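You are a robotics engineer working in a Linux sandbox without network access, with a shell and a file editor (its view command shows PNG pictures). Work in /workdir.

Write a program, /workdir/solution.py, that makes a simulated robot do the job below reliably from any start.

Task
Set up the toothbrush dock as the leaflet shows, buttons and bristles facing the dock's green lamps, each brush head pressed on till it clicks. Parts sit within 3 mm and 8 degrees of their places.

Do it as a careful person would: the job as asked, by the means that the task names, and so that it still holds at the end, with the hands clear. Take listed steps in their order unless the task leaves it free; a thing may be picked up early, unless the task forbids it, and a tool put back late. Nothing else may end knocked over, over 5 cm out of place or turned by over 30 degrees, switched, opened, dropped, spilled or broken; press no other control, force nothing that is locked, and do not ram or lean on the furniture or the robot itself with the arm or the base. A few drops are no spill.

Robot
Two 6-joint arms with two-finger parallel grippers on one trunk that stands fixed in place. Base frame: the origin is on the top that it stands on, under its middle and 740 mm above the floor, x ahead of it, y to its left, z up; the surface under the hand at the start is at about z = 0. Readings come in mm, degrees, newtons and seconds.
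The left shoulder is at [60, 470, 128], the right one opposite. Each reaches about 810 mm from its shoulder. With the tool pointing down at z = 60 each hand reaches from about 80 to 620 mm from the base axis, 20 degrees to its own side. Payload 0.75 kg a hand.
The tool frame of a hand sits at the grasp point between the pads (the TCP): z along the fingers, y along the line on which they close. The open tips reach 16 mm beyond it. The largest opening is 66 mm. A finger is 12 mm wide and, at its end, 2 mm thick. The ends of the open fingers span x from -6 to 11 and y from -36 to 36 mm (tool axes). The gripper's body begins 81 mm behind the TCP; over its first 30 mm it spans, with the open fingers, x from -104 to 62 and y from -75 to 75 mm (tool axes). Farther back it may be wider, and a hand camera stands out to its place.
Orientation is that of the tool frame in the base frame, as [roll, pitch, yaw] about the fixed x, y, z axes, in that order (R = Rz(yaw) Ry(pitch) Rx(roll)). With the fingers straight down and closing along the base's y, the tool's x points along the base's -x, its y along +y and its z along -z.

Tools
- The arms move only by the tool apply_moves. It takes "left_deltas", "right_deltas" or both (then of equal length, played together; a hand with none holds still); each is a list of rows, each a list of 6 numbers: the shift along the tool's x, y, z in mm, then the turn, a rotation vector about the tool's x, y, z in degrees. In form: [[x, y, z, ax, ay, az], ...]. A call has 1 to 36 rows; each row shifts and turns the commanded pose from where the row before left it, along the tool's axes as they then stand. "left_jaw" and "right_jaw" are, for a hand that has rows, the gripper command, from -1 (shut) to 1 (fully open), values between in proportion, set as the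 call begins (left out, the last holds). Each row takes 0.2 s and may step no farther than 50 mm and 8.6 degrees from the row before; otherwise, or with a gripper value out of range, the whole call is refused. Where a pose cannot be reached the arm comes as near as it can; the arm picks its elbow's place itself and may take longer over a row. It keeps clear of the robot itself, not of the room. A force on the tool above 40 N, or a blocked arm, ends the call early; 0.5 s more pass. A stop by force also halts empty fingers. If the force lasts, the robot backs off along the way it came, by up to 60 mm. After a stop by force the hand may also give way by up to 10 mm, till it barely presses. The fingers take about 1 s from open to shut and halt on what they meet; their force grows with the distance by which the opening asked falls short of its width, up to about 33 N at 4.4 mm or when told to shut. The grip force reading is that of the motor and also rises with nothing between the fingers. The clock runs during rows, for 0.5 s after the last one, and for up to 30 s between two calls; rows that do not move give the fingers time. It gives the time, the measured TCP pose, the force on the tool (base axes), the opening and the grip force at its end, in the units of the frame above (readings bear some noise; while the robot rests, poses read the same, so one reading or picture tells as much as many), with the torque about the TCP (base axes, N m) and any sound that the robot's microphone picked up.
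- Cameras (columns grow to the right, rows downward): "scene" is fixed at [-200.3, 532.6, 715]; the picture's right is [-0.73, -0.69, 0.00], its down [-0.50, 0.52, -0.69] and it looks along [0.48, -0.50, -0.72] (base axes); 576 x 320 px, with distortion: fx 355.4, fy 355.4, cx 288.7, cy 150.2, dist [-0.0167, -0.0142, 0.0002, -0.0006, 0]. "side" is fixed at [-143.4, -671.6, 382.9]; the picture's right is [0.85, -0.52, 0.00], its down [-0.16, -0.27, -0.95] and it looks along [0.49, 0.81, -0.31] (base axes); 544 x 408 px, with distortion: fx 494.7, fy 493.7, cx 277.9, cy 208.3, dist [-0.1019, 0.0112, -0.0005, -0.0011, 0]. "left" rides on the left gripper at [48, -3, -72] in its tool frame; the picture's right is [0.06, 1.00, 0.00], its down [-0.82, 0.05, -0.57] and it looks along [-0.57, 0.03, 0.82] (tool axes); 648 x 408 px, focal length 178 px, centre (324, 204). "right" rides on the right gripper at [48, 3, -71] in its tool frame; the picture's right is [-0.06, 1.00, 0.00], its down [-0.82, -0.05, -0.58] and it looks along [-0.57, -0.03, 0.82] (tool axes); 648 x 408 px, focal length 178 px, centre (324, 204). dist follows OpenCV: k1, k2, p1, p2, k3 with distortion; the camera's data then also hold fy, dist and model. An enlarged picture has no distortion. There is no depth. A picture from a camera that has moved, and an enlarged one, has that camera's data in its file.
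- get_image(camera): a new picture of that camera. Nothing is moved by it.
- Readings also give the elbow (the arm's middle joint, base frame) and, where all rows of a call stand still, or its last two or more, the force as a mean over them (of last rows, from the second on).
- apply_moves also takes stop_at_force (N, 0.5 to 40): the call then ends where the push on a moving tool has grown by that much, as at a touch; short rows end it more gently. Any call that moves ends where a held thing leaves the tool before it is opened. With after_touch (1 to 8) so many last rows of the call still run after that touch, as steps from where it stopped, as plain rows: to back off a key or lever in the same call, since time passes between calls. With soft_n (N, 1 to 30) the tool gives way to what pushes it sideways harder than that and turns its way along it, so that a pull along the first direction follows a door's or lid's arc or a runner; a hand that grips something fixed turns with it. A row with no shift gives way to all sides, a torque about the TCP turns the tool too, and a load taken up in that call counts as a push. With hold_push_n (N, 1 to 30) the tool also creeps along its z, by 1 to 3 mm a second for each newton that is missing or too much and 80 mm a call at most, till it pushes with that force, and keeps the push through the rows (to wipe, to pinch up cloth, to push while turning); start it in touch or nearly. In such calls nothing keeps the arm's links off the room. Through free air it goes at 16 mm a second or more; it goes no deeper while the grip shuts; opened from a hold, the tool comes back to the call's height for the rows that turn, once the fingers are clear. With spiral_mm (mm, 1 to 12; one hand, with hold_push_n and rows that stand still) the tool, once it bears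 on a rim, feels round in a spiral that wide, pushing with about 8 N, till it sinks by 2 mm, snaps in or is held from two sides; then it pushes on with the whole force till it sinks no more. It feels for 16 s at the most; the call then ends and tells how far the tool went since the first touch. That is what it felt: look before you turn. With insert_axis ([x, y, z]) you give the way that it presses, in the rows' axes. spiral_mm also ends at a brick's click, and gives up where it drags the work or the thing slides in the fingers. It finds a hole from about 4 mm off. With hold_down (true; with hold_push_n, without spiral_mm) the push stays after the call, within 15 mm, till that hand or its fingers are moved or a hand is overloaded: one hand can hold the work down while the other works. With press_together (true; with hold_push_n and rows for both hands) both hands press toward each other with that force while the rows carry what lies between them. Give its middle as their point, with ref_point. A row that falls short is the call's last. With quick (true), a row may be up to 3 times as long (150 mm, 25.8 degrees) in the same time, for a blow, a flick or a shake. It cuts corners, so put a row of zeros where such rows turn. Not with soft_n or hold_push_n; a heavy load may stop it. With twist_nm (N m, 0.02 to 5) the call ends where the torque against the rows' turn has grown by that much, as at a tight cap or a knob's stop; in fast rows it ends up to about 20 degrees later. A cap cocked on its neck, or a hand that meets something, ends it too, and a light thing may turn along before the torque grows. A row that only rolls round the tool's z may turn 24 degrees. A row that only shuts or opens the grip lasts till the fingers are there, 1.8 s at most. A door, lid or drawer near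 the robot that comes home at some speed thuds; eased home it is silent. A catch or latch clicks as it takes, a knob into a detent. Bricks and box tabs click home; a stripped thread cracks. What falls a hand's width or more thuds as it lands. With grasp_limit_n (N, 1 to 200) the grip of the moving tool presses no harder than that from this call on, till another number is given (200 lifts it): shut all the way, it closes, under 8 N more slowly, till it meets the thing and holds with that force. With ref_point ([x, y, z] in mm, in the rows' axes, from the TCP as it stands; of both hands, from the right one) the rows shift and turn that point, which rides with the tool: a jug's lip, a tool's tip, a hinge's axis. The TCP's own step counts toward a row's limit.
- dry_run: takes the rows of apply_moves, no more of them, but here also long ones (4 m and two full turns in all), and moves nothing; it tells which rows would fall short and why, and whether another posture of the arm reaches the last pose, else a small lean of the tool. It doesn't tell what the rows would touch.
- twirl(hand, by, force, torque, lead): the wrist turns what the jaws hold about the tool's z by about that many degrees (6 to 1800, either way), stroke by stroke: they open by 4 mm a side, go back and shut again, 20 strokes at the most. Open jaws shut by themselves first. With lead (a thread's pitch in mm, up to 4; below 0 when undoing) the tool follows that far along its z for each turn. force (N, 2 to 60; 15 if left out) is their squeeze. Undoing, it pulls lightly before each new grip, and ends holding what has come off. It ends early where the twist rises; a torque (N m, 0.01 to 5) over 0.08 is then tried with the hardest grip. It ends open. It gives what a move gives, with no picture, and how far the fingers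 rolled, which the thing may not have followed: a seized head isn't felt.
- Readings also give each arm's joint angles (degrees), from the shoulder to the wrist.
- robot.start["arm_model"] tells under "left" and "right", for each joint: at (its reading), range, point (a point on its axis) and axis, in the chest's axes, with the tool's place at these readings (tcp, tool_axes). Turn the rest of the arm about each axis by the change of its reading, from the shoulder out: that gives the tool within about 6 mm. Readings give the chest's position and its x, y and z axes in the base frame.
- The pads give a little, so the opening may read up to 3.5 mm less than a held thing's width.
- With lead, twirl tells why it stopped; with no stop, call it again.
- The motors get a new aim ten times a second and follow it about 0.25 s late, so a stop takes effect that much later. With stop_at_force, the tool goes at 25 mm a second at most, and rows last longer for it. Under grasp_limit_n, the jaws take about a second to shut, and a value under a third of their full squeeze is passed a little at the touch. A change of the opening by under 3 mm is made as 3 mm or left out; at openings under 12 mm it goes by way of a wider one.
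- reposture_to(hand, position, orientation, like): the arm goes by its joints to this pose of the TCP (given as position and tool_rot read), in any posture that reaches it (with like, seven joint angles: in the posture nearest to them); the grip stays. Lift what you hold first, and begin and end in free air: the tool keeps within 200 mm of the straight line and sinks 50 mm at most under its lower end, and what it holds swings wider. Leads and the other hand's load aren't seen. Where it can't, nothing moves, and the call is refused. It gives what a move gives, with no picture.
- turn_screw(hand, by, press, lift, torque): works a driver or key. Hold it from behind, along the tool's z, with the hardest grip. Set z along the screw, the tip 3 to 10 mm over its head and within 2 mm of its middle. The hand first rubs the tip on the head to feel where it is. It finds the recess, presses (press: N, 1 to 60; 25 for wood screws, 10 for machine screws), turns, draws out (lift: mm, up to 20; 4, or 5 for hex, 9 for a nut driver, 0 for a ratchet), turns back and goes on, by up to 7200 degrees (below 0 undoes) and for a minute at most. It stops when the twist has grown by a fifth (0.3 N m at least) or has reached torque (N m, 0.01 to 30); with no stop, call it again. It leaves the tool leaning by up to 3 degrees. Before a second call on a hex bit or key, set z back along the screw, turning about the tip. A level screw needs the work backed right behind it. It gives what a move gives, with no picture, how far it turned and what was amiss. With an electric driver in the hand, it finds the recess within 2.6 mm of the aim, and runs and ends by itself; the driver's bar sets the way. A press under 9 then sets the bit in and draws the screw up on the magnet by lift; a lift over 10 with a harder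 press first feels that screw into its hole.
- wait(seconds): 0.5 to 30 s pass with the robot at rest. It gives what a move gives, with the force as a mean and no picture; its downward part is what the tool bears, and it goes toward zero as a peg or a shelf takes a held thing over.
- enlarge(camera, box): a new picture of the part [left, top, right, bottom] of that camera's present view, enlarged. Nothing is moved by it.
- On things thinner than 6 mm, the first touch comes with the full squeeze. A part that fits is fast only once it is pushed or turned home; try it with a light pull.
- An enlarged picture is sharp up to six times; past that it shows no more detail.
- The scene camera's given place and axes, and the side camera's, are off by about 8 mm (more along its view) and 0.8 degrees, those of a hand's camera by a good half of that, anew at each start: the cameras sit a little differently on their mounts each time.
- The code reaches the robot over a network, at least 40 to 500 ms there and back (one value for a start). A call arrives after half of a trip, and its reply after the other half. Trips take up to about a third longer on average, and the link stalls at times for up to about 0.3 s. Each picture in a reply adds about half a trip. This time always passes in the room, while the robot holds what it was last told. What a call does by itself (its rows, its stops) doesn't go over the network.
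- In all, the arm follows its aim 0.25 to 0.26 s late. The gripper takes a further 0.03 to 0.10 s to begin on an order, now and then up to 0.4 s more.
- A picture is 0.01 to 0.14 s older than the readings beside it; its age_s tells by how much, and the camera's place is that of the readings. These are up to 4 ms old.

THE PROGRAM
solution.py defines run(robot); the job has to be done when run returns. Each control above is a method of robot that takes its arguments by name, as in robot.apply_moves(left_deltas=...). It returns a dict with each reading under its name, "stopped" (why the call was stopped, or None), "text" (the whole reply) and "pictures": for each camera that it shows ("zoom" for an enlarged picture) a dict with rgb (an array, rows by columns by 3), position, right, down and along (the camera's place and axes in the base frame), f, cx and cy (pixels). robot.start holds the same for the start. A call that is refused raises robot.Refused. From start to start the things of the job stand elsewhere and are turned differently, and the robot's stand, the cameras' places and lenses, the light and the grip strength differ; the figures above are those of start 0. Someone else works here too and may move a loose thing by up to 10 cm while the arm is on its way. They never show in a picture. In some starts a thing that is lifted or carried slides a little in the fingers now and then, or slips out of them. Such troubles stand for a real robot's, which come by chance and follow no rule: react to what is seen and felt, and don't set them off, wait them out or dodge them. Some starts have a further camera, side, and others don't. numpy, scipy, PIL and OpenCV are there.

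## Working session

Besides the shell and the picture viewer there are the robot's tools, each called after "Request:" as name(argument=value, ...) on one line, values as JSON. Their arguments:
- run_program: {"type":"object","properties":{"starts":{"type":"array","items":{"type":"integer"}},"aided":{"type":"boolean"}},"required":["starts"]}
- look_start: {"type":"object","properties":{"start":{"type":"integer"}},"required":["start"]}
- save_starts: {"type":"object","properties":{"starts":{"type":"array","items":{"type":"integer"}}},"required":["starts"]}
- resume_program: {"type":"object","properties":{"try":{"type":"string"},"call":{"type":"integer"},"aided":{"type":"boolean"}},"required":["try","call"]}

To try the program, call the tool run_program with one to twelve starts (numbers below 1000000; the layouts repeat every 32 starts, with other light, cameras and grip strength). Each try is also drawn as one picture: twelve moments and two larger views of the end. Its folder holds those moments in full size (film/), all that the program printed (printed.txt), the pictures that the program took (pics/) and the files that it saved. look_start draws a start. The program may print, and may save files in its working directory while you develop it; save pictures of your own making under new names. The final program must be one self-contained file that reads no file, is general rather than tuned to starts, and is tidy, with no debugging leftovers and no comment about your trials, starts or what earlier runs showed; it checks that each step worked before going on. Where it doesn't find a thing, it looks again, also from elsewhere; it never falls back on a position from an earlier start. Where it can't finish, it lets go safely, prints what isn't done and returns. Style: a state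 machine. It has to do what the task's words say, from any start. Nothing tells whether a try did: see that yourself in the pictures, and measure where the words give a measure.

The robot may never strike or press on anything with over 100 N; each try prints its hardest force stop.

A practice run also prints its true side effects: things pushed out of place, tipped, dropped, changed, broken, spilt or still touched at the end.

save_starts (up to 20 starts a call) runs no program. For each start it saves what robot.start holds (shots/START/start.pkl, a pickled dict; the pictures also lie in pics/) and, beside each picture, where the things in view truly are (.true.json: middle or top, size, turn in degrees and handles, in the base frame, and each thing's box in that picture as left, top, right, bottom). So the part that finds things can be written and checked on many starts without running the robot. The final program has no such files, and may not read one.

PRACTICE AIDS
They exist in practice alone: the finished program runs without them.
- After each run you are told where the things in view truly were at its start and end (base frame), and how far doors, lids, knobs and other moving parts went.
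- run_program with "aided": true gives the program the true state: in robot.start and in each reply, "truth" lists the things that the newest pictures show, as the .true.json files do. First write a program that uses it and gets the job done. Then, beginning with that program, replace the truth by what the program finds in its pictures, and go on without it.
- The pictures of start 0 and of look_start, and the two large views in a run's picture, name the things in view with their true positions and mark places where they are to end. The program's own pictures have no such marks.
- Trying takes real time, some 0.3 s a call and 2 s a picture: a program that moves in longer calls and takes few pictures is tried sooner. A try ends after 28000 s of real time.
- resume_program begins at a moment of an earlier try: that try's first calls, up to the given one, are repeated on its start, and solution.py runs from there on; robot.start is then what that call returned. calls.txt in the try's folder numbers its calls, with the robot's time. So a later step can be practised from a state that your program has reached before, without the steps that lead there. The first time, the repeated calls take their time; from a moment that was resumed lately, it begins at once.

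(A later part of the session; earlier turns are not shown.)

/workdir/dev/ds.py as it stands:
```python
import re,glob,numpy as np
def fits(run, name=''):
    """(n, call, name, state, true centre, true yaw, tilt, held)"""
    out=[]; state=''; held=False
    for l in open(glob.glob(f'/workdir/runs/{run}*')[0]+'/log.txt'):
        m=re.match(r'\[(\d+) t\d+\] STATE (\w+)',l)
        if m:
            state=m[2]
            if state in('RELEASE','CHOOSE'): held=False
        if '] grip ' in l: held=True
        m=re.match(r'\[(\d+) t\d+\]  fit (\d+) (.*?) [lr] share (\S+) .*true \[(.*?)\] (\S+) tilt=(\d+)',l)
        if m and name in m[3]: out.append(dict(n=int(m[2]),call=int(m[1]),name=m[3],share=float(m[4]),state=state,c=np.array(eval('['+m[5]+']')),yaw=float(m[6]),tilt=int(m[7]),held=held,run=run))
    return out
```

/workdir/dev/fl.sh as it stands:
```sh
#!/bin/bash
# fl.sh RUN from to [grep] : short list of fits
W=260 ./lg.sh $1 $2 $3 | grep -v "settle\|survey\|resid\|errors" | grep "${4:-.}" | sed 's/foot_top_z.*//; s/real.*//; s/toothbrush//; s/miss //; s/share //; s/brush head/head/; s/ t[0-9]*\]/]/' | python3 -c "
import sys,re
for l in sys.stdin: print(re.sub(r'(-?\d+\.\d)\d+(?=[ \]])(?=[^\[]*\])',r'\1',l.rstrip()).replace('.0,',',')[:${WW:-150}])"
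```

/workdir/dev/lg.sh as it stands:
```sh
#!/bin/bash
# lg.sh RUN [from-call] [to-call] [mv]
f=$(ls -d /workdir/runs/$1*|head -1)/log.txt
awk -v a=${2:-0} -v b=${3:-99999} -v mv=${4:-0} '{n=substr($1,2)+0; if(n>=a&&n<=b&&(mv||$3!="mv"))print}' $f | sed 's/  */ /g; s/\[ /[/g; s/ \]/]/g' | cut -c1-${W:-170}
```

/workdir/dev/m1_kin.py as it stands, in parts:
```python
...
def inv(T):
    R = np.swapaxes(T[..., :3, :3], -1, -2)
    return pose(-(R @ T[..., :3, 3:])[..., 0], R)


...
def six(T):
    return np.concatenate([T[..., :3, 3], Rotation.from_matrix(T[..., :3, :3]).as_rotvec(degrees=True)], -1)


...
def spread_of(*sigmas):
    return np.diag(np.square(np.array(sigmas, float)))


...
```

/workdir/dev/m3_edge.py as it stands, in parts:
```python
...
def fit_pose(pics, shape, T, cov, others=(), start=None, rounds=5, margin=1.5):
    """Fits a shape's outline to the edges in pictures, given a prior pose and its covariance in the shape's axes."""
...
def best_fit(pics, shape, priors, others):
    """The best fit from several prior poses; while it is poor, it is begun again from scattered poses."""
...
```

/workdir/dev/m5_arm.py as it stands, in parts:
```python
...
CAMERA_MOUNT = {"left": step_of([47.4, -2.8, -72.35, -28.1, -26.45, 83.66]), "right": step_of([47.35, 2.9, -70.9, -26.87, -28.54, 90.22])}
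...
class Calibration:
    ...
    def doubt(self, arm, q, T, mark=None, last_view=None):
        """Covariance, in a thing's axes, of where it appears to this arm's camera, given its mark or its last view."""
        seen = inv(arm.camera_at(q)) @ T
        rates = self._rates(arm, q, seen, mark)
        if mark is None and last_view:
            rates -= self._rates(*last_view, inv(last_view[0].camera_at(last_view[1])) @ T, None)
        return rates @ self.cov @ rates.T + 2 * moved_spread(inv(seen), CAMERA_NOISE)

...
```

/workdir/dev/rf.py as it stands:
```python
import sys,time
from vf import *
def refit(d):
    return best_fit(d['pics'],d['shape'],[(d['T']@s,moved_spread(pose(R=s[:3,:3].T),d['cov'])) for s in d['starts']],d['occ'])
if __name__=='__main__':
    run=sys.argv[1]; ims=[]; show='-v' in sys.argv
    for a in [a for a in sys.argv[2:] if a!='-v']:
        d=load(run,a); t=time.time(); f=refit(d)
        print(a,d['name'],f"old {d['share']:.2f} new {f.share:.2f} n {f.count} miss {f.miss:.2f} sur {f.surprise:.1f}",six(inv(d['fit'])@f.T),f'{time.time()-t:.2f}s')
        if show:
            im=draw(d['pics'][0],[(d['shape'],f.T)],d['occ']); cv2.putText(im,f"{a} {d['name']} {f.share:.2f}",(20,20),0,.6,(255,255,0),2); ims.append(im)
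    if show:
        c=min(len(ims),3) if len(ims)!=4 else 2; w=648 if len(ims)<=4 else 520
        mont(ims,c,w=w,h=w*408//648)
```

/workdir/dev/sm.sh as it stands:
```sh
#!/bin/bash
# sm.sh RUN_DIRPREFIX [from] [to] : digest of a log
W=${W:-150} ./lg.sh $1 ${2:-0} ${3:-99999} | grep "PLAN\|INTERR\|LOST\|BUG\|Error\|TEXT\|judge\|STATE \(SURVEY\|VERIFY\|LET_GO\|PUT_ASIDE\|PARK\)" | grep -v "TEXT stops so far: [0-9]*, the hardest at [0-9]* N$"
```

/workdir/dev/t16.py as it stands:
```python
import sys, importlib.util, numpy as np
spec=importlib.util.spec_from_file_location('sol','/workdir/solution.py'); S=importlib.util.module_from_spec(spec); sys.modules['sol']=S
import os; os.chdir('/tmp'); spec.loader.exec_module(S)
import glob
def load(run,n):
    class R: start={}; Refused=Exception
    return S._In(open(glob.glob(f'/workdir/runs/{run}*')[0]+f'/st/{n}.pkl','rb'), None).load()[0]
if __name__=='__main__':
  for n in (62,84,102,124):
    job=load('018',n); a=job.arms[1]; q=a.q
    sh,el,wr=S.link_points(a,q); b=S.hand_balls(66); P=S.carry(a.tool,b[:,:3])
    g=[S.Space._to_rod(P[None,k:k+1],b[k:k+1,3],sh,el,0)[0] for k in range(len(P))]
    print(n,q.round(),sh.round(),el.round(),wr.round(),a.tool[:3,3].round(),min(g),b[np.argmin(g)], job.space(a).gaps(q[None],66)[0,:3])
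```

Request:
run_program(starts=[8,9,10,11,12,13], aided=true)

```text
start 8: the program ran to its end; ended at 843 s after 564 calls; force stops 0; side effects: none; picture: runs/024_start8/film.png
truly, at the start (base frame, mm): toothbrush dock middle [234.0, 188.0, 21.0], turned -154.0 degrees; drip tray middle [198.0, 412.0, 8.0], turned 75.0 degrees; pink toothbrush handle middle [356.0, 360.0, 93.0], turned -85.0 degrees; yellow name ring middle [417.0, -68.0, 5.0], turned 10.0 degrees; black toothbrush handle middle [376.0, 488.0, 93.0], turned -121.0 degrees; green name ring middle [154.0, -14.0, 5.0], turned -56.0 degrees; teal toothbrush handle middle [366.0, 424.0, 93.0], turned -91.0 degrees; orange name ring middle [363.0, 58.0, 5.0], turned 23.0 degrees; brush head middle [296.0, -119.0, 50.0], turned -82.0 degrees; brush head middle [304.0, -174.0, 50.0], turned -82.0 degrees; brush head middle [312.0, -228.0, 50.0], turned -82.0 degrees; handle block middle [366.0, 424.0, 12.0], turned -99.0 degrees; peg board middle [306.0, -173.0, 14.0], turned -82.0 degrees; leaflet middle [560.0, 135.0, 133.0], turned -88.0 degrees
truly, at the end (base frame, mm): toothbrush dock middle [234.0, 188.0, 21.0], turned -154.0 degrees; drip tray middle [238.0, 183.0, 32.0], turned 26.0 degrees; pink toothbrush handle middle [291.0, 210.0, 116.0], turned -154.0 degrees; yellow name ring middle [290.0, 209.0, 173.0], turned -108.0 degrees; black toothbrush handle middle [237.0, 184.0, 116.0], turned -154.0 degrees; green name ring middle [237.0, 184.0, 173.0], turned -80.0 degrees; teal toothbrush handle middle [182.0, 158.0, 116.0], turned -151.0 degrees; orange name ring middle [182.0, 158.0, 173.0], turned 22.0 degrees; brush head middle [181.0, 160.0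, 215.0], turned -157.0 degrees; brush head middle [290.0, 211.0, 216.0], turned -155.0 degrees; brush head middle [236.0, 186.0, 215.0], turned -154.0 degrees; handle block middle [364.0, 424.0, 12.0], turned -99.0 degrees; peg board middle [301.0, -174.0, 14.0], turned -83.0 degrees
The dock is set up.

start 9: the program ran to its end; ended at 838 s after 526 calls; force stops 0; side effects: none; picture: runs/024_start9/film.png
truly, at the start (base frame, mm): toothbrush dock middle [280.0, 88.0, 21.0], turned -163.0 degrees; drip tray middle [191.0, 251.0, 8.0], turned -20.0 degrees; pink toothbrush handle middle [192.0, 402.0, 93.0], turned -107.0 degrees; yellow name ring middle [389.0, -245.0, 5.0], turned -45.0 degrees; black toothbrush handle middle [259.0, 514.0, 93.0], turned -143.0 degrees; green name ring middle [234.0, -224.0, 5.0], turned 119.0 degrees; teal toothbrush handle middle [226.0, 457.0, 93.0], turned -112.0 degrees; orange name ring middle [449.0, 29.0, 5.0], turned -147.0 degrees; brush head middle [401.0, -55.0, 50.0], turned -93.0 degrees; brush head middle [398.0, -110.0, 50.0], turned -93.0 degrees; brush head middle [395.0, -165.0, 50.0], turned -93.0 degrees; handle block middle [225.0, 458.0, 12.0], turned -121.0 degrees; leaflet middle [599.0, 264.0, 133.0], turned -93.0 degrees
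truly, at the end (base frame, mm): toothbrush dock middle [280.0, 88.0, 21.0], turned -163.0 degrees; drip tray middle [281.0, 82.0, 32.0], turned 17.0 degrees; pink toothbrush handle middle [339.0, 100.0, 116.0], turned -163.0 degrees; yellow name ring middle [339.0, 101.0, 173.0], turned -11.0 degrees; black toothbrush handle middle [281.0, 83.0, 116.0], turned -163.0 degrees; green name ring middle [281.0, 83.0, 173.0], turned -93.0 degrees; teal toothbrush handle middle [224.0, 65.0, 116.0], turned -164.0 degrees; orange name ring middle [223.0, 66.0, 173.0], turned 130.0 degrees; brush head middle [223.0, 68.0, 215.0], turned -162.0 degrees; brush head middle [338.0, 102.0, 215.0], turned -161.0 degrees; brush head middle [281.0, 85.0, 215.0], turned -162.0 degrees; handle block middle [223.0, 457.0, 12.0], turned -121.0 degrees
The dock is set up.

start 10: the program ran to its end; ended at 1147 s after 823 calls; force stops 0; side effects: none; picture: runs/024_start10/film.png
truly, at the start (base frame, mm): toothbrush dock middle [127.0, -212.0, 21.0], turned -83.0 degrees; drip tray middle [358.0, 85.0, 8.0], turned -121.0 degrees; pink toothbrush handle middle [411.0, 252.0, 93.0], turned -88.0 degrees; yellow name ring middle [217.0, -175.0, 5.0], turned -28.0 degrees; black toothbrush handle middle [439.0, 379.0, 93.0], turned -124.0 degrees; green name ring middle [216.0, -244.0, 5.0], turned -14.0 degrees; teal toothbrush handle middle [425.0, 316.0, 93.0], turned -94.0 degrees; orange name ring middle [296.0, -163.0, 5.0], turned 91.0 degrees; brush head middle [386.0, -69.0, 50.0], turned -87.0 degrees; brush head middle [389.0, -124.0, 50.0], turned -87.0 degrees; brush head middle [391.0, -179.0, 50.0], turned -87.0 degrees; peg board middle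 [391.0, -123.0, 14.0], turned -87.0 degrees; leaflet middle [593.0, -34.0, 133.0], turned -93.0 degrees; handle block middle [425.0, 316.0, 12.0], turned -102.0 degrees
truly, at the end (base frame, mm): toothbrush dock middle [127.0, -212.0, 21.0], turned -83.0 degrees; drip tray middle [133.0, -210.0, 32.0], turned -83.0 degrees; pink toothbrush handle middle [125.0, -152.0, 116.0], turned -81.0 degrees; yellow name ring middle [124.0, -152.0, 173.0], turned 20.0 degrees; black toothbrush handle middle [132.0, -211.0, 116.0], turned -82.0 degrees; green name ring middle [132.0, -211.0, 173.0], turned -102.0 degrees; teal toothbrush handle middle [140.0, -271.0, 116.0], turned -82.0 degrees; orange name ring middle [240.0, -213.0, 5.0], turned 61.0 degrees; brush head middle [384.0, -70.0, 50.0], turned -88.0 degrees; brush head middle [123.0, -152.0, 216.0], turned -82.0 degrees; brush head middle [130.0, -211.0, 215.0], turned -79.0 degrees; handle block middle [422.0, 317.0, 12.0], turned -103.0 degrees
Not in place: orange ring, brush head 3

start 11: the program ran to its end; ended at 866 s after 541 calls; force stops 0; side effects: none; picture: runs/024_start11/film.png
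truly, at the start (base frame, mm): toothbrush dock middle [354.0, 120.0, 21.0], turned 102.0 degrees; drip tray middle [226.0, 398.0, 8.0], turned -158.0 degrees; pink toothbrush handle middle [421.0, 346.0, 93.0], turned -91.0 degrees; yellow name ring middle [242.0, 46.0, 5.0], turned -36.0 degrees; black toothbrush handle middle [453.0, 472.0, 93.0], turned -127.0 degrees; green name ring middle [407.0, -262.0, 5.0], turned -85.0 degrees; teal toothbrush handle middle [437.0, 409.0, 93.0], turned -97.0 degrees; orange name ring middle [230.0, -96.0, 5.0], turned 0.0 degrees; brush head middle [373.0, -51.0, 50.0], turned -107.0 degrees; brush head middle [356.0, -104.0, 50.0], turned -107.0 degrees; brush head middle [340.0, -156.0, 50.0], turned -107.0 degrees; peg board middle [358.0, -104.0, 14.0], turned -107.0 degrees; handle block middle [437.0, 409.0, 12.0], turned -105.0 degrees; leaflet middle [592.0, 57.0, 133.0], turned -82.0 degrees
truly, at the end (base frame, mm): toothbrush dock middle [354.0, 120.0, 21.0], turned 102.0 degrees; drip tray middle [349.0, 118.0, 32.0], turned -78.0 degrees; pink toothbrush handle middle [361.0, 61.0, 116.0], turned 102.0 degrees; yellow name ring middle [361.0, 61.0, 173.0], turned 85.0 degrees; black toothbrush handle middle [349.0, 119.0, 116.0], turned 101.0 degrees; green name ring middle [349.0, 119.0, 173.0], turned 6.0 degrees; teal toothbrush handle middle [336.0, 178.0, 116.0], turned 102.0 degrees; orange name ring middle [337.0, 178.0, 173.0], turned -37.0 degrees; brush head middle [426.0, -13.0, 14.0], turned -51.0 degrees; brush head middle [363.0, 61.0, 215.0], turned 100.0 degrees; brush head middle [351.0, 119.0, 216.0], turned 102.0 degrees; handle block middle [431.0, 410.0, 12.0], turned -104.0 degrees
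Not in place: brush head 3

start 12: the program ran to its end; ended at 1301 s after 845 calls; force stops 2, the hardest at 47 N; side effects: none; picture: runs/024_start12/film.png
truly, at the start (base frame, mm): toothbrush dock middle [139.0, -116.0, 21.0], turned -95.0 degrees; drip tray middle [74.0, 175.0, 8.0], turned 169.0 degrees; pink toothbrush handle middle [375.0, 89.0, 93.0], turned -68.0 degrees; yellow name ring middle [412.0, -16.0, 5.0], turned -175.0 degrees; black toothbrush handle middle [357.0, 218.0, 93.0], turned -104.0 degrees; green name ring middle [279.0, 89.0, 5.0], turned 65.0 degrees; teal toothbrush handle middle [366.0, 153.0, 93.0], turned -74.0 degrees; orange name ring middle [136.0, -275.0, 5.0], turned -174.0 degrees; brush head middle [242.0, -109.0, 50.0], turned -95.0 degrees; brush head middle [237.0, -164.0, 50.0], turned -95.0 degrees; brush head middle [231.0, -218.0, 50.0], turned -95.0 degrees; handle block middle [366.0, 153.0, 12.0], turned -82.0 degrees; peg board middle [239.0, -164.0, 14.0], turned -95.0 degrees; leaflet middle [547.0, 44.0, 133.0], turned -91.0 degrees
truly, at the end (base frame, mm): toothbrush dock middle [139.0, -116.0, 21.0], turned -95.0 degrees; drip tray middle [145.0, -116.0, 32.0], turned 85.0 degrees; pink toothbrush handle middle [149.0, -56.0, 116.0], turned -105.0 degrees; yellow name ring middle [148.0, -56.0, 173.0], turned -50.0 degrees; black toothbrush handle middle [144.0, -116.0, 116.0], turned -95.0 degrees; green name ring middle [144.0, -116.0, 173.0], turned 161.0 degrees; teal toothbrush handle middle [139.0, -176.0, 116.0], turned -94.0 degrees; orange name ring middle [139.0, -177.0, 173.0], turned 124.0 degrees; brush head middle [147.0, -56.0, 215.0], turned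 -100.0 degrees; brush head middle [137.0, -176.0, 215.0], turned -92.0 degrees; brush head middle [142.0, -116.0, 216.0], turned -96.0 degrees; peg board middle [233.0, -173.0, 14.0], turned -96.0 degrees; handle block middle [364.0, 156.0, 12.0], turned -83.0 degrees
The dock is set up.

start 13: the program ran to its end; ended at 749 s after 495 calls; force stops 0; side effects: none; picture: runs/024_start13/film.png
truly, at the start (base frame, mm): toothbrush dock middle [226.0, -66.0, 21.0], turned -53.0 degrees; drip tray middle [352.0, 526.0, 8.0], turned -15.0 degrees; pink toothbrush handle middle [473.0, 199.0, 93.0], turned -51.0 degrees; yellow name ring middle [575.0, -236.0, 5.0], turned 92.0 degrees; black toothbrush handle middle [417.0, 317.0, 93.0], turned -87.0 degrees; green name ring middle [422.0, 122.0, 5.0], turned -45.0 degrees; teal toothbrush handle middle [445.0, 258.0, 93.0], turned -57.0 degrees; orange name ring middle [409.0, -87.0, 5.0], turned 67.0 degrees; brush head middle [504.0, -43.0, 50.0], turned -90.0 degrees; brush head middle [504.0, -98.0, 50.0], turned -90.0 degrees; brush head middle [504.0, -153.0, 50.0], turned -90.0 degrees; handle block middle [445.0, 258.0, 12.0], turned -65.0 degrees; peg board middle [506.0, -98.0, 14.0], turned -90.0 degrees; leaflet middle [662.0, 67.0, 133.0], turned -89.0 degrees
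truly, at the end (base frame, mm): toothbrush dock middle [226.0, -66.0, 21.0], turned -53.0 degrees; drip tray middle [230.0, -62.0, 32.0], turned 127.0 degrees; pink toothbrush handle middle [194.0, -16.0, 116.0], turned -53.0 degrees; yellow name ring middle [194.0, -16.0, 173.0], turned 153.0 degrees; black toothbrush handle middle [230.0, -64.0, 116.0], turned -53.0 degrees; green name ring middle [230.0, -64.0, 173.0], turned -158.0 degrees; teal toothbrush handle middle [266.0, -111.0, 116.0], turned -54.0 degrees; orange name ring middle [266.0, -111.0, 173.0], turned 92.0 degrees; brush head middle [265.0, -112.0, 215.0], turned -52.0 degrees; brush head middle [193.0, -17.0, 215.0], turned -51.0 degrees; brush head middle [229.0, -65.0, 215.0], turned -52.0 degrees; handle block middle [441.0, 262.0, 12.0], turned -65.0 degrees
The dock is set up.
```

```bash
cd /workdir/dev; for s in 8 9 13; do echo == $s; ./sm.sh 024_start$s | grep -v "judge.*True\|heard: snap$" | cut -c1-130 | grep -v "PLAN.*cost [0-9]\.[0-9] .*None"; done
```

```text
== 8
[17 t22] STATE SURVEY real 10 cpu 0
[82 t164] PLAN drip tray left cost 24.9 lean 20 q [-58. -10. 149. 15. 56. 32.] spot None
[86 t174] TEXT left hand out of reach, approached as far as the arm can: row 3 (row 3: the arm would meet the robot's body; short 
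[86 t174] INTERRUPTED a pose was out of reach
[87 t177] PLAN drip tray left cost 27.5 lean 28 q [-62. -6. 147. 19. 62. -155.] spot None
[90 t184] TEXT left hand out of reach, approached as far as the arm can: row 3 (row 3: the arm would meet the robot's body; short 
[90 t184] INTERRUPTED a pose was out of reach
[91 t187] PLAN drip tray left cost 27.6 lean 0 q [-46. -19. 153. -2. 45. 55.] spot None
[94 t195] TEXT left hand out of reach, approached as far as the arm can: row 4 (row 4: the arm would meet the robot's body; short 
[94 t195] INTERRUPTED a pose was out of reach
[95 t198] PLAN drip tray left cost 29.3 lean 0 q [-20. -19. 153. -2. 45. -99.] spot [170. 315. 0. 0. 0. 30.]
[112 t223] PLAN drip tray left cost 11.3 lean 0 q [-52. -15. 150. -2. 44. -86.] spot None
[319 t490] PLAN brush head 1 right cost 11.5 lean 0 q [44. 9. 117. -0. 54. -49.] spot [310. 0. 0. -0. -0. -150.]
[387 t586] PLAN brush head 2 right cost 11.9 lean 0 q [51. 14. 109. -0. 56. -42.] spot [275. 35. 0. 0. 0. 90.]
[487 t732] STATE VERIFY real 480 cpu 42
[502 t750] judge teal handle [-0.47 -0.97 0.35 -0.01 -0.02 -8.03] False -7.11
[502 t750] PLAN teal handle left cost 17.7 lean 28 q [-73. 15. 90. 7. 102. -165.] spot None
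[518 t776] STATE VERIFY real 511 cpu 45
[533 t795] judge teal handle [0.14 -1.18 0.1 -0.06 -0.11 6.54] False 4.21
[533 t795] PLAN teal handle left cost 17.3 lean 35 q [-74. -23. 135. 15. 35. -31.] spot None
[547 t814] STATE VERIFY real 540 cpu 49
[563 t835] STATE PARK real 553 cpu 51
== 9
[17 t21] STATE SURVEY real 9 cpu 0
[81 t148] PLAN drip tray left cost 11.3 lean 0 q [-58. -3. 138. -1. 46. -41.] spot None
[177 t287] judge pink handle [0.26 -0.26 0.43 -0.01 0.02 0.41] False 0.41
[189 t308] judge pink handle [0.15 0.68 0.48 0.47 0.14 -166.22] False -166.22
[263 t429] INTERRUPTED the way is out of reach
[264 t431] INTERRUPTED the part can't be placed as it is held
[264 t431] STATE PUT_ASIDE green ring real 242 cpu 26
[300 t490] PLAN yellow ring right cost 12.3 lean 0 q [32. 20. 105. 3. 58. 6.] spot [240. -35. 0. 0. 0. 0.]
[413 t660] PLAN brush head 2 right cost 11.7 lean 0 q [45. 34. 76. 3. 73. -38.] spot [240. -35. 0. 0. 0. 30.]
[508 t806] STATE VERIFY real 510 cpu 40
[525 t835] STATE PARK real 525 cpu 41
== 13
[17 t25] STATE SURVEY real 11 cpu 0
[77 t144] PLAN drip tray left cost 12.4 lean 1 q [11. 4. 129. 1. 48. -152.] spot None
[89 t173] TEXT heard: thud | stopped in row 36 (left hand): the held thing left the tool; the commanded pose is now the measured o
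[89 t173] INTERRUPTED stopped in row 36 (left hand): the held thing left the tool; the commanded pose is now the measured one
[91 t177] STATE SURVEY drip tray real 91 cpu 15
[106 t197] PLAN drip tray right cost 12.8 lean 0 q [61. 39. 72. -1. 69. 108.] spot None
[202 t334] PLAN teal handle left cost 14.6 lean 0 q [-29. 18. 86. 1. 77. -61.] spot [310. 0. 0. 0. 0. 120.]
[479 t730] STATE VERIFY real 494 cpu 39
[494 t744] STATE PARK real 505 cpu 41
```

```bash
cd /workdir/dev; for s in 10 11; do echo == $s; ./sm.sh 024_start$s | grep -v "judge.*True\|heard: snap$" | cut -c1-130 | grep -v "PLAN.*cost [0-9]\.[0-9] .*None" | uniq | head -60; done
```

```text
== 10
[17 t24] STATE SURVEY real 10 cpu 0
[78 t156] PLAN drip tray right cost 13.7 lean 10 q [60. 56. 39. 3. 75. 4.] spot None
[123 t219] PLAN black handle left cost 13.9 lean 0 q [-14. 8. 100. -2. 71. 54.] spot [240. 35. 0. 0. 0. 180.]
[180 t305] PLAN pink handle left cost 15.2 lean 0 q [-31. 12. 94. -1. 72. -70.] spot [275. 35. 0. 0. 0. 120.]
[240 t406] PLAN teal handle left cost 13.5 lean 0 q [-23. 9. 98. -1. 71. -16.] spot [240. 0. 0. 0. 0. -30.]
[331 t534] INTERRUPTED the part does not go on
[348 t552] INTERRUPTED the part does not go on
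[365 t569] INTERRUPTED the part does not go on
[366 t571] STATE PUT_ASIDE green ring real 328 cpu 32
[456 t685] INTERRUPTED the part does not go on
[474 t706] INTERRUPTED the part does not go on
[490 t723] INTERRUPTED the part does not go on
[491 t725] STATE PUT_ASIDE orange ring real 447 cpu 42
[525 t770] INTERRUPTED the part does not go on
[539 t783] INTERRUPTED the part does not go on
[550 t795] INTERRUPTED the part does not go on
[551 t797] STATE PUT_ASIDE orange ring real 506 cpu 47
[589 t844] INTERRUPTED the part does not go on
[612 t870] INTERRUPTED the part does not go on
[613 t872] STATE PUT_ASIDE orange ring real 567 cpu 52
[634 t905] INTERRUPTED the part can't be placed as it is held
[635 t907] STATE PUT_ASIDE brush head 1 real 587 cpu 53
[666 t954] INTERRUPTED the part can't be placed as it is held
[667 t956] STATE PUT_ASIDE brush head 1 real 620 cpu 56
[765 t1084] STATE VERIFY real 725 cpu 63
[779 t1096] judge teal handle [-0.44 -0.92 -0.48 -0.18 -0.58 3.87] False 3.87
[793 t1112] judge teal handle [-0.48 -0.09 2.88 0.13 -0.79 -6.53] False -6.53
[808 t1130] STATE VERIFY real 756 cpu 66
[822 t1143] STATE PARK real 765 cpu 68
== 11
[15 t21] STATE SURVEY real 8 cpu 0
[79 t164] PLAN drip tray left cost 11.6 lean 0 q [-24. -18. 153. 1. 41. -48.] spot None
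[203 t342] PLAN green ring right cost 12.1 lean 0 q [31. 20. 105. 2. 54. 12.] spot [275. -35. 0. 0. 0. 0.]
[207 t352] LOST green ring
[208 t356] STATE SURVEY green ring real 203 cpu 25
[228 t390] PLAN green ring right cost 12.1 lean 0 q [17. 19. 107. 2. 53. 158.] spot [275. -35. 0. 0. 0. 0.]
[327 t520] PLAN brush head 1 right cost 11.6 lean 0 q [48. 20. 100. 1. 59. 116.] spot [240. 0. 0. 0. 0. 30.]
[385 t607] PLAN brush head 2 right cost 12.7 lean 0 q [51. 28. 85. 1. 65. -11.] spot [240. -35. 0. 0. 0. 60.]
[459 t724] TEXT stopped in row 7 (left hand): the held thing left the tool; the commanded pose is now the measured one
[459 t724] INTERRUPTED stopped in row 7 (left hand): the held thing left the tool; the commanded pose is now the measured one
[461 t727] STATE SURVEY brush head 3 real 462 cpu 42
[488 t784] LOST brush head 3
[489 t787] STATE SURVEY brush head 3 real 489 cpu 45
[505 t809] LOST brush head 3
[506 t812] STATE SURVEY brush head 3 real 501 cpu 46
[526 t845] STATE VERIFY real 519 cpu 48
[540 t862] STATE PARK real 530 cpu 50
```

```bash
cd /workdir/dev; W=250 ./lg.sh 024_start10 310 333 1 | cut -c1-215 | grep -v "settle" | head -60
```

```text
[310 t508] fit 120 green ring r share 0.80 n 85 miss 0.30 sur 1.7 f 833 moved [-0.16 0.1 -1.67 -0.07 0.02 -0.] true [216.0, -244.0, 5.0] -14 tilt=0 foot_top_z=[0.0, 9.0]
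[310 t508] grasp off [-0.82 -0.16 -1.12 -0.06 0.06 -0.07]
[311 t510] mv r 5 [223. -241. 19.] err [0.28 -0.34 -0.05 -0.28 0.05 0.59] cmd [0.25 -0.16 -0. -0.09 -0.23 0.27] q [46. 1. 134. 16. 48. 70.] F [-0. 0. 3.] w 21.4 
[311 t510] grip 21.4 23.0
[312 t512] mv r 8 [221. -243. 78.] err [-0.06 -0.13 -0.37 0.3 -0.19 -0.68] cmd [-0.16 -0.88 -0.75 0.02 0.19 -0.52] q [46. -7. 129. 14. 61. 74.] F [-0. -1. -2.] w 21.4 
[313 t512] fit 121 green ring r share 0.91 n 75 miss 0.30 sur 0.6 f 767 moved [-0.44 0.18 -0.24 -0.27 -0.18 -0.05] true [214.0, -247.0, 63.0] -15 tilt=1 foot_top_z=[58.0, 67.0]
[313 t512] fit 122 green ring r share 0.91 n 73 miss 0.26 sur 0.2 f 767 moved [-0.44 0.18 -0.25 -0.42 -0.17 -0.21] true [214.0, -247.0, 63.0] -15 tilt=1 foot_top_z=[58.0, 67.0]
[313 t512] STATE CARRY green ring real 279 cpu 30
[314 t516] mv r 13 [136. -208. 247.] err [-0.03 -0.38 0.06 0.12 0.06 0.2] cmd [0.07 -1.13 0.44 -0.16 -0.32 0.36] q [65. -21. 109. 13. 89. 109.] F [1. 2. 2.] w 21.4 
[314 t516] STATE ALIGN green ring real 281 cpu 30
[314 t516] peek [86, 153, 157, 58, 24, 31, 113, 210, 124, 137, 148, 48, 83, 0, 161, 183, 173] 1
[315 t517] mv r 3 [159. -214. 244.] err [0.03 -0.87 -0.17 -0.23 -0.63 -0.01] cmd [-0.07 -0.12 -0.55 0.05 -0.25 -0.17] q [59. -19. 108. 13. 90. 104.] F [-1. -1. -1.] w 21.4 
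[316 t517] fit 123 green ring r share 0.91 n 71 miss 0.37 sur 0.2 f 766 moved [0.01 -0.04 -0.18 -0.06 0.09 -0.04] true [154.0, -218.0, 227.0] -26 tilt=2 foot_top_z=[222.0, 231.0]
[316 t517] fit 124 green ring r share 0.91 n 72 miss 0.37 sur 0.1 f 766 moved [0. -0.04 -0.15 -0.14 0.18 -0.17] true [154.0, -218.0, 227.0] -26 tilt=2 foot_top_z=[222.0, 231.0]
[317 t517] fit 125 black handle r share 0.86 n 132 miss 0.56 sur 1.8 f 630 moved [0.46 0.09 0.94 -0.2 -0.84 -0.09] true [132.0, -211.0, 116.0] -82 tilt=0 foot_top_z=[28.0, 203.0]
[317 t517] panel black handle True 0.0 -180.0 0.0 False
[318 t519] mv r 6 [136. -207. 207.] err [-0.3 -0.86 0.18 0.08 -0.16 -0.28] cmd [-0.2 -0.11 0.56 0.36 -0.54 -0.44] q [65. -20. 115. 13. 82. 108.] F [0. 1. 1.] w 21.4 
[319 t521] mv r 4 [136. -208. 198.] err [-0.29 -0.45 -0.09 -0.1 0.17 -0.18] cmd [-0.38 -0.22 0.39 0.23 -0.3 -0.51] q [65. -20. 117. 13. 80. 108.] F [0. 1. 1.] w 21.4 
[320 t522] mv r 5 [138. -210. 200.] err [0.29 0.1 -0.11 0.04 -0.01 -0.14] cmd [0.01 0.02 0.31 0.3 -0.37 -0.6] q [64. -20. 117. 13. 80. 108.] F [-0. 1. 1.] w 21.4 
[321 t524] mv r 5 [138. -209. 199.] err [0.06 0.08 -0.29 0.11 0.42 0.05] cmd [-0.09 0.05 0.08 0.39 0.06 -0.47] q [64. -20. 118. 13. 79. 107.] F [1. 0. 1.] w 21.4 
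[322 t524] fit 126 green ring r share 0.91 n 64 miss 0.38 sur 0.3 f 767 moved [-0.04 0.03 0.11 0.2 0.21 0.03] true [134.0, -213.0, 182.0] -26 tilt=0 foot_top_z=[177.0, 186.0]
[322 t524] fit 127 green ring r share 0.91 n 64 miss 0.34 sur 0.1 f 767 moved [-0.04 0.04 0.12 0.32 0.25 0.12] true [134.0, -213.0, 182.0] -26 tilt=0 foot_top_z=[177.0, 186.0]
[323 t524] fit 128 black handle r share 0.94 n 103 miss 0.55 sur 1.8 f 519 moved [-0.62 -0.64 1.01 -0.36 -0.7 -0.05] true [132.0, -211.0, 116.0] -82 tilt=0 foot_top_z=[28.0, 203.0]
[323 t524] panel black handle True 0.01 -48.0 0.0 False
[323 t524] align 0 [1.41 -0.27 -1.13 0.3 -0.2 0.09]
[324 t526] mv r 5 [137. -207. 200.] err [-0.03 -0.33 0.22 0.07 0.1 0.24] cmd [-0.19 -0.37 0.59 0.34 -0.27 -0.28] q [64. -20. 117. 13. 80. 107.] F [0. 0. 2.] w 21.4 
[325 t527] mv r 5 [138. -210. 200.] err [0.22 0.38 -0.33 0.05 0.19 0.07] cmd [0.04 0.11 0.19 0.37 -0.1 -0.29] q [64. -21. 118. 13. 80. 108.] F [1. -0. 0.] w 21.4 
[326 t529] mv r 5 [136. -208. 200.] err [-0.28 -0.05 -0.05 0.08 0.16 -0.5] cmd [-0.36 -0.15 0.32 0.42 -0.05 -0.82] q [65. -20. 117. 13. 80. 108.] F [0. -0. 1.] w 21.4 
[327 t531] mv r 5 [137. -208. 201.] err [-0.05 -0.15 0.26 -0.04 -0.14 -0.] cmd [-0.26 -0.27 0.61 0.34 -0.27 -0.55] q [64. -20. 117. 13. 80. 108.] F [0. -1. 1.] w 21.4 
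[328 t531] fit 129 green ring r share 0.90 n 63 miss 0.33 sur 0.1 f 767 moved [-0. 0.02 0.01 -0.02 0.09 -0.03] true [133.0, -212.0, 183.0] -26 tilt=1 foot_top_z=[179.0, 188.0]
[328 t531] fit 130 green ring r share 0.90 n 63 miss 0.32 sur 0.1 f 767 moved [-0.01 0.01 0.01 -0.11 0.15 -0.14] true [133.0, -212.0, 183.0] -26 tilt=1 foot_top_z=[179.0, 188.0]
[329 t531] fit 131 black handle r share 0.95 n 101 miss 0.57 sur 1.5 f 525 moved [-0.13 -0.03 0.63 -0.51 -0.64 -0.17] true [132.0, -211.0, 116.0] -82 tilt=0 foot_top_z=[28.0, 203.0]
[329 t531] panel black handle True 0.02 -48.0 0.0 False
[329 t531] align 1 [0.06 0.41 0.99 -0.02 -0.04 0.29]
[329 t531] STATE INSERT green ring real 293 cpu 31
[330 t532] mv r 4 [136. -209. 190.] err [0.04 0.03 0.14 -0.24 -0.39 0.25] cmd [-0.37 -0.09 0.49 0.14 -0.52 -0.3] q [64. -20. 119. 13. 78. 107.] F [0. 0. 2.] w 21.4 
[330 t532] insert 2.6 3.58 [0. 0.3 1.8] [0.04 0.03 0.14 -0.24 -0.39 0.25]
[331 t534] mv r 3 [136. -206. 190.] err [0.12 0.15 0.83 -0.62 -0.43 0.18] cmd [-0.16 0.03 1.19 -0.24 -0.57 -0.36] q [64. -20. 119. 14. 77. 107.] F [1. -0. 13.] w 21.4 
[331 t534] insert -2.5 3.12 [0.8 -0.3 12.9] [0.12 0.15 0.83 -0.62 -0.43 0.18]
[331 t534] INTERRUPTED the part does not go on
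[331 t534] STATE RECOVER green ring real 295 cpu 31
[332 t536] mv r 7 [137. -209. 244.] err [-0.37 -0.24 0.14 0.54 -0.34 -0.9] cmd [-0.47 -0.9 -0.24 0.26 0.04 -0.74] q [65. -21. 109. 12. 88. 110.] F [1. 0. -1.] w 21.4 
[332 t536] STATE CARRY green ring real 297 cpu 31
[333 t537] mv r 3 [137. -208. 246.] err [-0.29 -0.25 0.15 0.32 -0.07 -0.55] cmd [-0.19 -1. 0.53 0.04 -0.45 -0.39] q [65. -22. 109. 12. 87. 120.] F [1. 2. 1.] w 21.4 
[333 t537] STATE ALIGN green ring real 298 cpu 31
[333 t537] peek [80, 150, 153, 58, 26, 32, 109, 213, 124, 137, 136, 58, 79, 0, 135, 186, 174] 1
```

```bash
cd /workdir/dev; cat > t29.py <<'E'
from rf import *
import t16
for n in (125,128,131):
    d=load('024_start10',n); pic=d['pics'][0]
    for sz in (0.9,2.0,5.0):
        cov=d['cov'].copy(); cov[2,2]=sz**2
        f=best_fit(d['pics'],d['shape'],[(d['T'],cov)],d['occ'])
        print(n,sz,f"{f.share:.2f} {f.miss:.2f}",six(inv(d['T'])@f.T), np.sqrt(np.diag(np.linalg.inv(f.info+np.linalg.inv(cov)))))
job=t16.load('024_start10',329); a=job.arms[1]; h=job.step.base
print(np.sqrt(np.diag(job.eyes.calibration.doubt(a,a.q,h.T))))
print(a.errors)
E
python3 t29.py; grep "resid r" /workdir/runs/024_start10/log.txt | head -8 | cut -c1-150
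```

```text
125 0.9 0.86 0.56 [ 0.47  0.09  0.94 -0.2  -0.84 -0.09] [0.38 0.35 0.61 0.14 0.16 0.69]
125 2.0 0.86 0.49 [ 0.65 -0.09  1.61 -0.28 -0.94 -0.14] [0.38 0.35 0.76 0.14 0.17 0.66]
125 5.0 0.86 0.48 [ 0.77 -0.15  1.85 -0.31 -0.99 -0.15] [0.39 0.35 0.81 0.14 0.17 0.67]
128 0.9 0.94 0.55 [-0.62 -0.64  1.01 -0.36 -0.7  -0.05] [0.42 0.26 0.62 0.13 0.19 0.65]
128 2.0 0.96 0.56 [-0.6  -0.36  2.22 -0.19 -0.84 -0.04] [0.43 0.26 0.72 0.13 0.2  0.66]
128 5.0 0.95 0.24 [-1.41  0.03  3.43  0.03 -0.69  0.13] [0.44 0.25 0.71 0.13 0.2  0.66]
131 0.9 0.95 0.57 [-0.13 -0.03  0.63 -0.51 -0.64 -0.17] [0.45 0.25 0.66 0.12 0.2  0.67]
131 2.0 0.94 0.53 [-0.04  0.07  1.21 -0.43 -0.72 -0.18] [0.47 0.26 0.86 0.14 0.22 0.67]
131 5.0 0.93 0.52 [ 0.01  0.11  1.47 -0.4  -0.77 -0.18] [0.48 0.27 0.93 0.15 0.23 0.66]
[3.73 3.93 0.91 0.43 0.42 0.45]
[ 0.03 -2.55  5.   -0.35 -0.48  0.08  1.57  2.43 -1.73 -2.44  0.59 -1.25  0.   -0.1  -0.06 -0.26 -0.04  0.    1.09 -3.64  7.17 -0.34 -0.17 -0.17]
[78 t156]   resid r 0 [ 55.  -5.  93.   1. 108.  34.] [-0.36  0.28  1.15  1.31 -0.88  0.2 ]
[78 t156]   resid r 0 [  51.   -2.   90.   25.   96. -124.] [ 1.11  0.27  0.44  0.34 -0.36  0.21]
[78 t156]   resid r 0 [  0. -39. 116.  13. 105.  -6.] [-0.14 -0.19 -0.92 -0.43  0.24  0.04]
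[78 t156]   resid r 0 [  60.  -36.  111.   -0.  114. -126.] [-1.36  0.07 -0.79  0.34  0.67 -0.15]
[78 t156]   resid r 1 [  48.   23.   51.    7.   96. -122.] [-0.01 -0.03 -0.29 -0.11 -0.19 -0.01]
```

```bash
cd /workdir/dev; cat > t30.py <<'E'
from rf import *
from ds import fits
import pickle,glob,collections
runs=sorted(p.split('/')[-1] for p in glob.glob('/workdir/runs/02[234]_*'))
for run in runs:
    D=collections.defaultdict(list); last=None
    for f in fits(run,''):
        if f['state']!='ALIGN' or f['call']==last or f['share']<.6: continue
        last=f['call']; d=pickle.load(open(f"/workdir/runs/{run}/fits/{f['n']}.pkl",'rb'))
        if 'ring' in f['name']: D['ring'].append(d['fit'][2,3]+4.5-f['c'][2])
        elif 'head' in f['name']: D['head'].append(d['fit'][2,3]+38.2-f['c'][2])
        elif 'handle' in f['name'] and f['c'][2]<117: D['base'].append(d['fit'][2,3]-28)
    print(run,{k:np.percentile(v,[10,50,90]).round(1).tolist() for k,v in D.items()})
E
python3 t30.py
```

```text
022_start0 {'ring': [-0.5, -0.2, 0.2], 'base': [-0.6, 0.0, 0.2], 'head': [-0.8, -0.2, 0.1]}
022_start4 {'ring': [-1.1, -0.7, 0.1], 'base': [-0.6, -0.4, -0.2], 'head': [-1.1, -0.5, -0.4]}
022_start5 {'ring': [-0.4, -0.3, -0.3], 'base': [-0.2, -0.2, -0.2]}
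022_start7 {'ring': [-0.3, 0.1, 0.5], 'base': [-0.5, -0.1, 0.0], 'head': [-0.4, -0.1, 0.3]}
023_start1 {'ring': [-0.8, 0.0, 0.7], 'base': [-0.6, 0.0, 0.3], 'head': [-1.0, -0.4, -0.1]}
023_start2 {'ring': [0.3, 1.1, 1.4], 'base': [-0.2, 0.1, 0.4], 'head': [-0.3, 0.1, 0.4]}
023_start5 {'ring': [-0.6, -0.2, 0.3], 'base': [-0.7, -0.3, 0.2], 'head': [-1.0, -0.7, -0.2]}
023_start6 {'ring': [-0.2, 0.1, 0.7], 'base': [-0.6, -0.1, -0.0], 'head': [-1.4, -0.7, -0.3]}
023_start8 {'ring': [-0.3, -0.1, 0.5], 'base': [-0.2, 0.1, 0.2], 'head': [-0.9, -0.4, -0.2]}
023_start9 {'ring': [-0.2, 0.3, 0.7], 'base': [-0.5, 0.1, 0.2], 'head': [-0.6, -0.1, 0.1]}
024_start10 {'ring': [3.1, 4.9, 5.7], 'base': [0.5, 1.1, 2.7], 'head': [2.1, 3.0, 3.2]}
024_start11 {'ring': [0.1, 0.5, 0.8], 'base': [-0.5, -0.3, 0.7], 'head': [-0.2, 0.2, 0.6]}
024_start12 {'ring': [-1.1, -0.4, 1.4], 'base': [-0.9, -0.2, 0.4], 'head': [-2.6, -1.3, 1.1]}
024_start13 {'ring': [0.1, 0.7, 1.1], 'base': [-0.6, 0.1, 0.4], 'head': [-0.5, 0.0, 0.4]}
024_start8 {'ring': [-0.3, -0.1, 0.6], 'base': [-0.7, -0.2, 0.1], 'head': [-0.7, -0.4, -0.3]}
024_start9 {'ring': [0.0, 0.4, 0.9], 'base': [-0.3, -0.0, 0.2], 'head': [-0.8, -0.5, 0.4]}
```

```bash
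cd /workdir/dev; WW=175 ./fl.sh 024_start10 0 50 dock; grep "fingers\|errors\|resid l" /workdir/runs/024_start10/log.txt | head -14 | cut -c1-200; python3 vf.py 024_start10 1 2 3 4
```

```text
[33] fit 1 dock r 1.00 n 218 0.21 sur 1.8 f 392 moved [-7.2 -4.8 10.2 -2.4 -0.8 178.9] true [127, -212, 21.0] -83 tilt=0
[35] fit 2 dock r 0.98 n 214 0.18 sur 0.9 f 492 moved [5.5 0.2 -0.3 -1.3 -0.1 -0.2] true [127, -212, 21.0] -83 tilt=0
[37] fit 3 dock r 0.92 n 201 0.46 sur 1.5 f 675 moved [-6.5 3.1 -4.5 -0.8 1.3 0.0] true [127, -212, 21.0] -83 tilt=0
[39] fit 4 dock r 0.95 n 208 0.45 sur 2.0 f 562 moved [-6.2 -5. 1.1 0.0 1.3 -0.1] true [127, -212, 21.0] -83 tilt=0
[42] fit 5 dock l 0.97 n 212 0.22 sur 3.5 f 384 moved [16.4 -16.5 10.0 0.1 -3.0 -1.3] true [127, -212, 21.0] -83 tilt=0
[45] fit 6 dock l 1.00 n 218 0.14 sur 0.6 f 478 moved [1.4 -5.4 -1.6 0.0 -0.2 0.4] true [127, -212, 21.0] -83 tilt=0
[47] fit 7 dock l 1.00 n 217 0.20 sur 1.9 f 604 moved [7.4 -11.7 8.9 -1.4 -1.1 0.4] true [127, -212, 21.0] -83 tilt=0
[49] fit 8 dock l 0.99 n 216 0.16 sur 0.6 f 811 moved [0.4 0.2 -0.2 0.2 -0.0 0.0] true [127, -212, 21.0] -83 tilt=0
[10 t15] fingers left [4.19 0.94 2.24 0.13 0.3  0.21] 0.99
[10 t15] fingers left [4.19 0.98 2.25 0.27 0.49 0.33] 1.0
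[17 t24] fingers right [ 2.75  1.04 -6.08 -0.13  0.2  -0.12] 0.99
[17 t24] fingers right [ 2.53  1.04 -5.66 -0.15  0.25 -0.18] 1.0
[78 t156]   errors [ 0.46  1.98 -1.44 -0.06  0.08  0.    0.02  0.26 -0.31  1.51  1.93 -3.38  0.    0.01 -0.    0.09  0.02  0.   -1.3   4.68 -0.24 -0.43  0.17 -0.01]
[78 t156]   errors [ 0.03 -2.55  5.   -0.35 -0.48  0.08  1.57  2.43 -1.73 -2.44  0.59 -1.25  0.   -0.1  -0.06 -0.26 -0.04  0.    1.09 -3.64  7.17 -0.34 -0.17 -0.17]
[78 t156]   resid l 0 [-66.  41.  28. -28. 102.  81.] [-0.15  0.1   0.36  0.06  0.25 -0.16]
[78 t156]   resid l 0 [ -60.   -1.   75.   -8.   73. -157.] [-0.06  0.27 -0.2  -0.17  0.   -0.  ]
[78 t156]   resid l 0 [-56.  15.  60. -31. 114. -82.] [ 0.04 -0.4  -0.02 -0.22 -0.03  0.04]
[78 t156]   resid l 0 [-70.  -5.  88.  -9.  87. 115.] [ 0.43 -0.07 -0.34 -0.02 -0.1   0.02]
[78 t156]   resid l 2 [-28.  -1.  89.   4.  87. -13.] [ 0.03  0.01  0.18  0.09  0.13 -0.02]
```

```bash
cd /workdir/dev; cat > t31.py <<'E'
from rf import *
import t16,glob,re
for n in (1,2,3,4,5):
    d=load('024_start10',n); T=d['fit']; print(n,np.sqrt(np.diag(d['cov'])))
    for k in range(2):
        f=fit_pose(d['pics'],d['shape'],T,spread_of(2,2,3,1.5,1.5,0.7),d['occ'],rounds=6); T=f.T
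        print('   ',f"{f.share:.2f} {f.miss:.2f}",six(inv(d['fit'])@f.T))
for run in sorted(p.split('/')[-1] for p in glob.glob('/workdir/runs/02[34]_*')):
    n=max(int(p.split('/')[-1][:-4]) for p in glob.glob(f'/workdir/runs/{run}/st/*'))
    job=t16.load(run,n)
    print(run,*[ (a.errors[18:]-six(inv(t16.S.CAMERA_MOUNT[a.side])@a.eye)).round(1) for a in job.arms])
E
python3 t31.py
```

```text
1 [8.7  9.28 9.93 1.9  1.94 2.72]
    1.00 0.20 [ 0.02 -0.05 -0.04 -0.23  0.14 -0.04]
    1.00 0.20 [ 0.03 -0.07 -0.05 -0.29  0.17 -0.04]
2 [8.77 9.53 7.4  1.75 1.54 2.07]
    0.98 0.17 [ 0.   -0.06 -0.06 -0.16 -0.02  0.01]
    0.98 0.17 [ 0.01 -0.07 -0.07 -0.18 -0.02  0.01]
3 [8.45 6.66 7.49 1.35 1.26 2.03]
    0.93 0.46 [-0.01 -0.02 -0.09 -0.06  0.07 -0.  ]
    0.93 0.46 [-0.01 -0.03 -0.09 -0.07  0.07 -0.  ]
4 [3.02 5.9  3.72 0.9  0.84 2.02]
    0.97 0.46 [-0.01 -0.09 -0.29 -0.17  0.34 -0.04]
    0.97 0.46 [-0.01 -0.1  -0.3  -0.22  0.36 -0.04]
5 [ 6.39  9.21 12.12  1.62  1.82  2.24]
    0.98 0.20 [ 0.25 -0.28 -0.43 -0.17 -0.16  0.08]
    0.98 0.20 [ 0.34 -0.4  -0.62 -0.29 -0.23  0.11]
023_start1 [ 0.3  1.6 -0.6  0.2 -0.2  0.2] [ 0.5  0.3  0.8  0.2 -0.   0.1]
023_start2 [-0.2  0.5 -0.8  0.2 -0.1  0.1] [0.4 0.4 0.7 0.2 0.1 0.1]
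023_start5 [-0.4 -2.6  2.3  0.1 -0.1 -0.1] [ 0.4  0.7 -0.   0.1  0.2 -0.3]
023_start6 [-0.2 -0.4  0.9  0.1 -0.3  0.4] [-0.1  0.3 -1.1  0.   0.1  0.1]
023_start8 [ 0.2  0.7 -0.5  0.1 -0.2  0.2] [-0.1 -1.   2.1  0.2  0.1  0.1]
023_start9 [ 0.1  1.1  0.7  0.2 -0.2  0.3] [-0.6  1.4 -0.   0.2  0.3 -0.3]
024_start10 [ 0.5  0.8 -0.7  0.1 -0.2  0.1] [ 1.7 -2.1  1.1 -0.1  0.1 -0.2]
024_start11 [ 0.2  1.  -1.6  0.   0.  -0. ] [-1.1  1.4 -0.5  0.1  0.1  0.2]
024_start12 [ 0.3 -0.1 -0.4  0.  -0.3  0.3] [ 0.3  0.6 -0.8  0.1  0.2 -0.1]
024_start13 [-0.2  0.7  1.   0.2 -0.1  0.1] [-0.6 -0.5  1.1  0.1  0.2  0.1]
024_start8 [-0.1  0.4  0.2  0.1 -0.1  0.2] [-0.5 -1.2  2.3  0.1  0.1  0.1]
024_start9 [ 0.2  1.1  0.6  0.2 -0.2  0.3] [-1.   1.9 -1.1  0.2  0.3 -0.2]
```

```bash
cd /workdir/dev; python3 vf.py 024_start10 1 2 3 4
```

```text
(no output)
```

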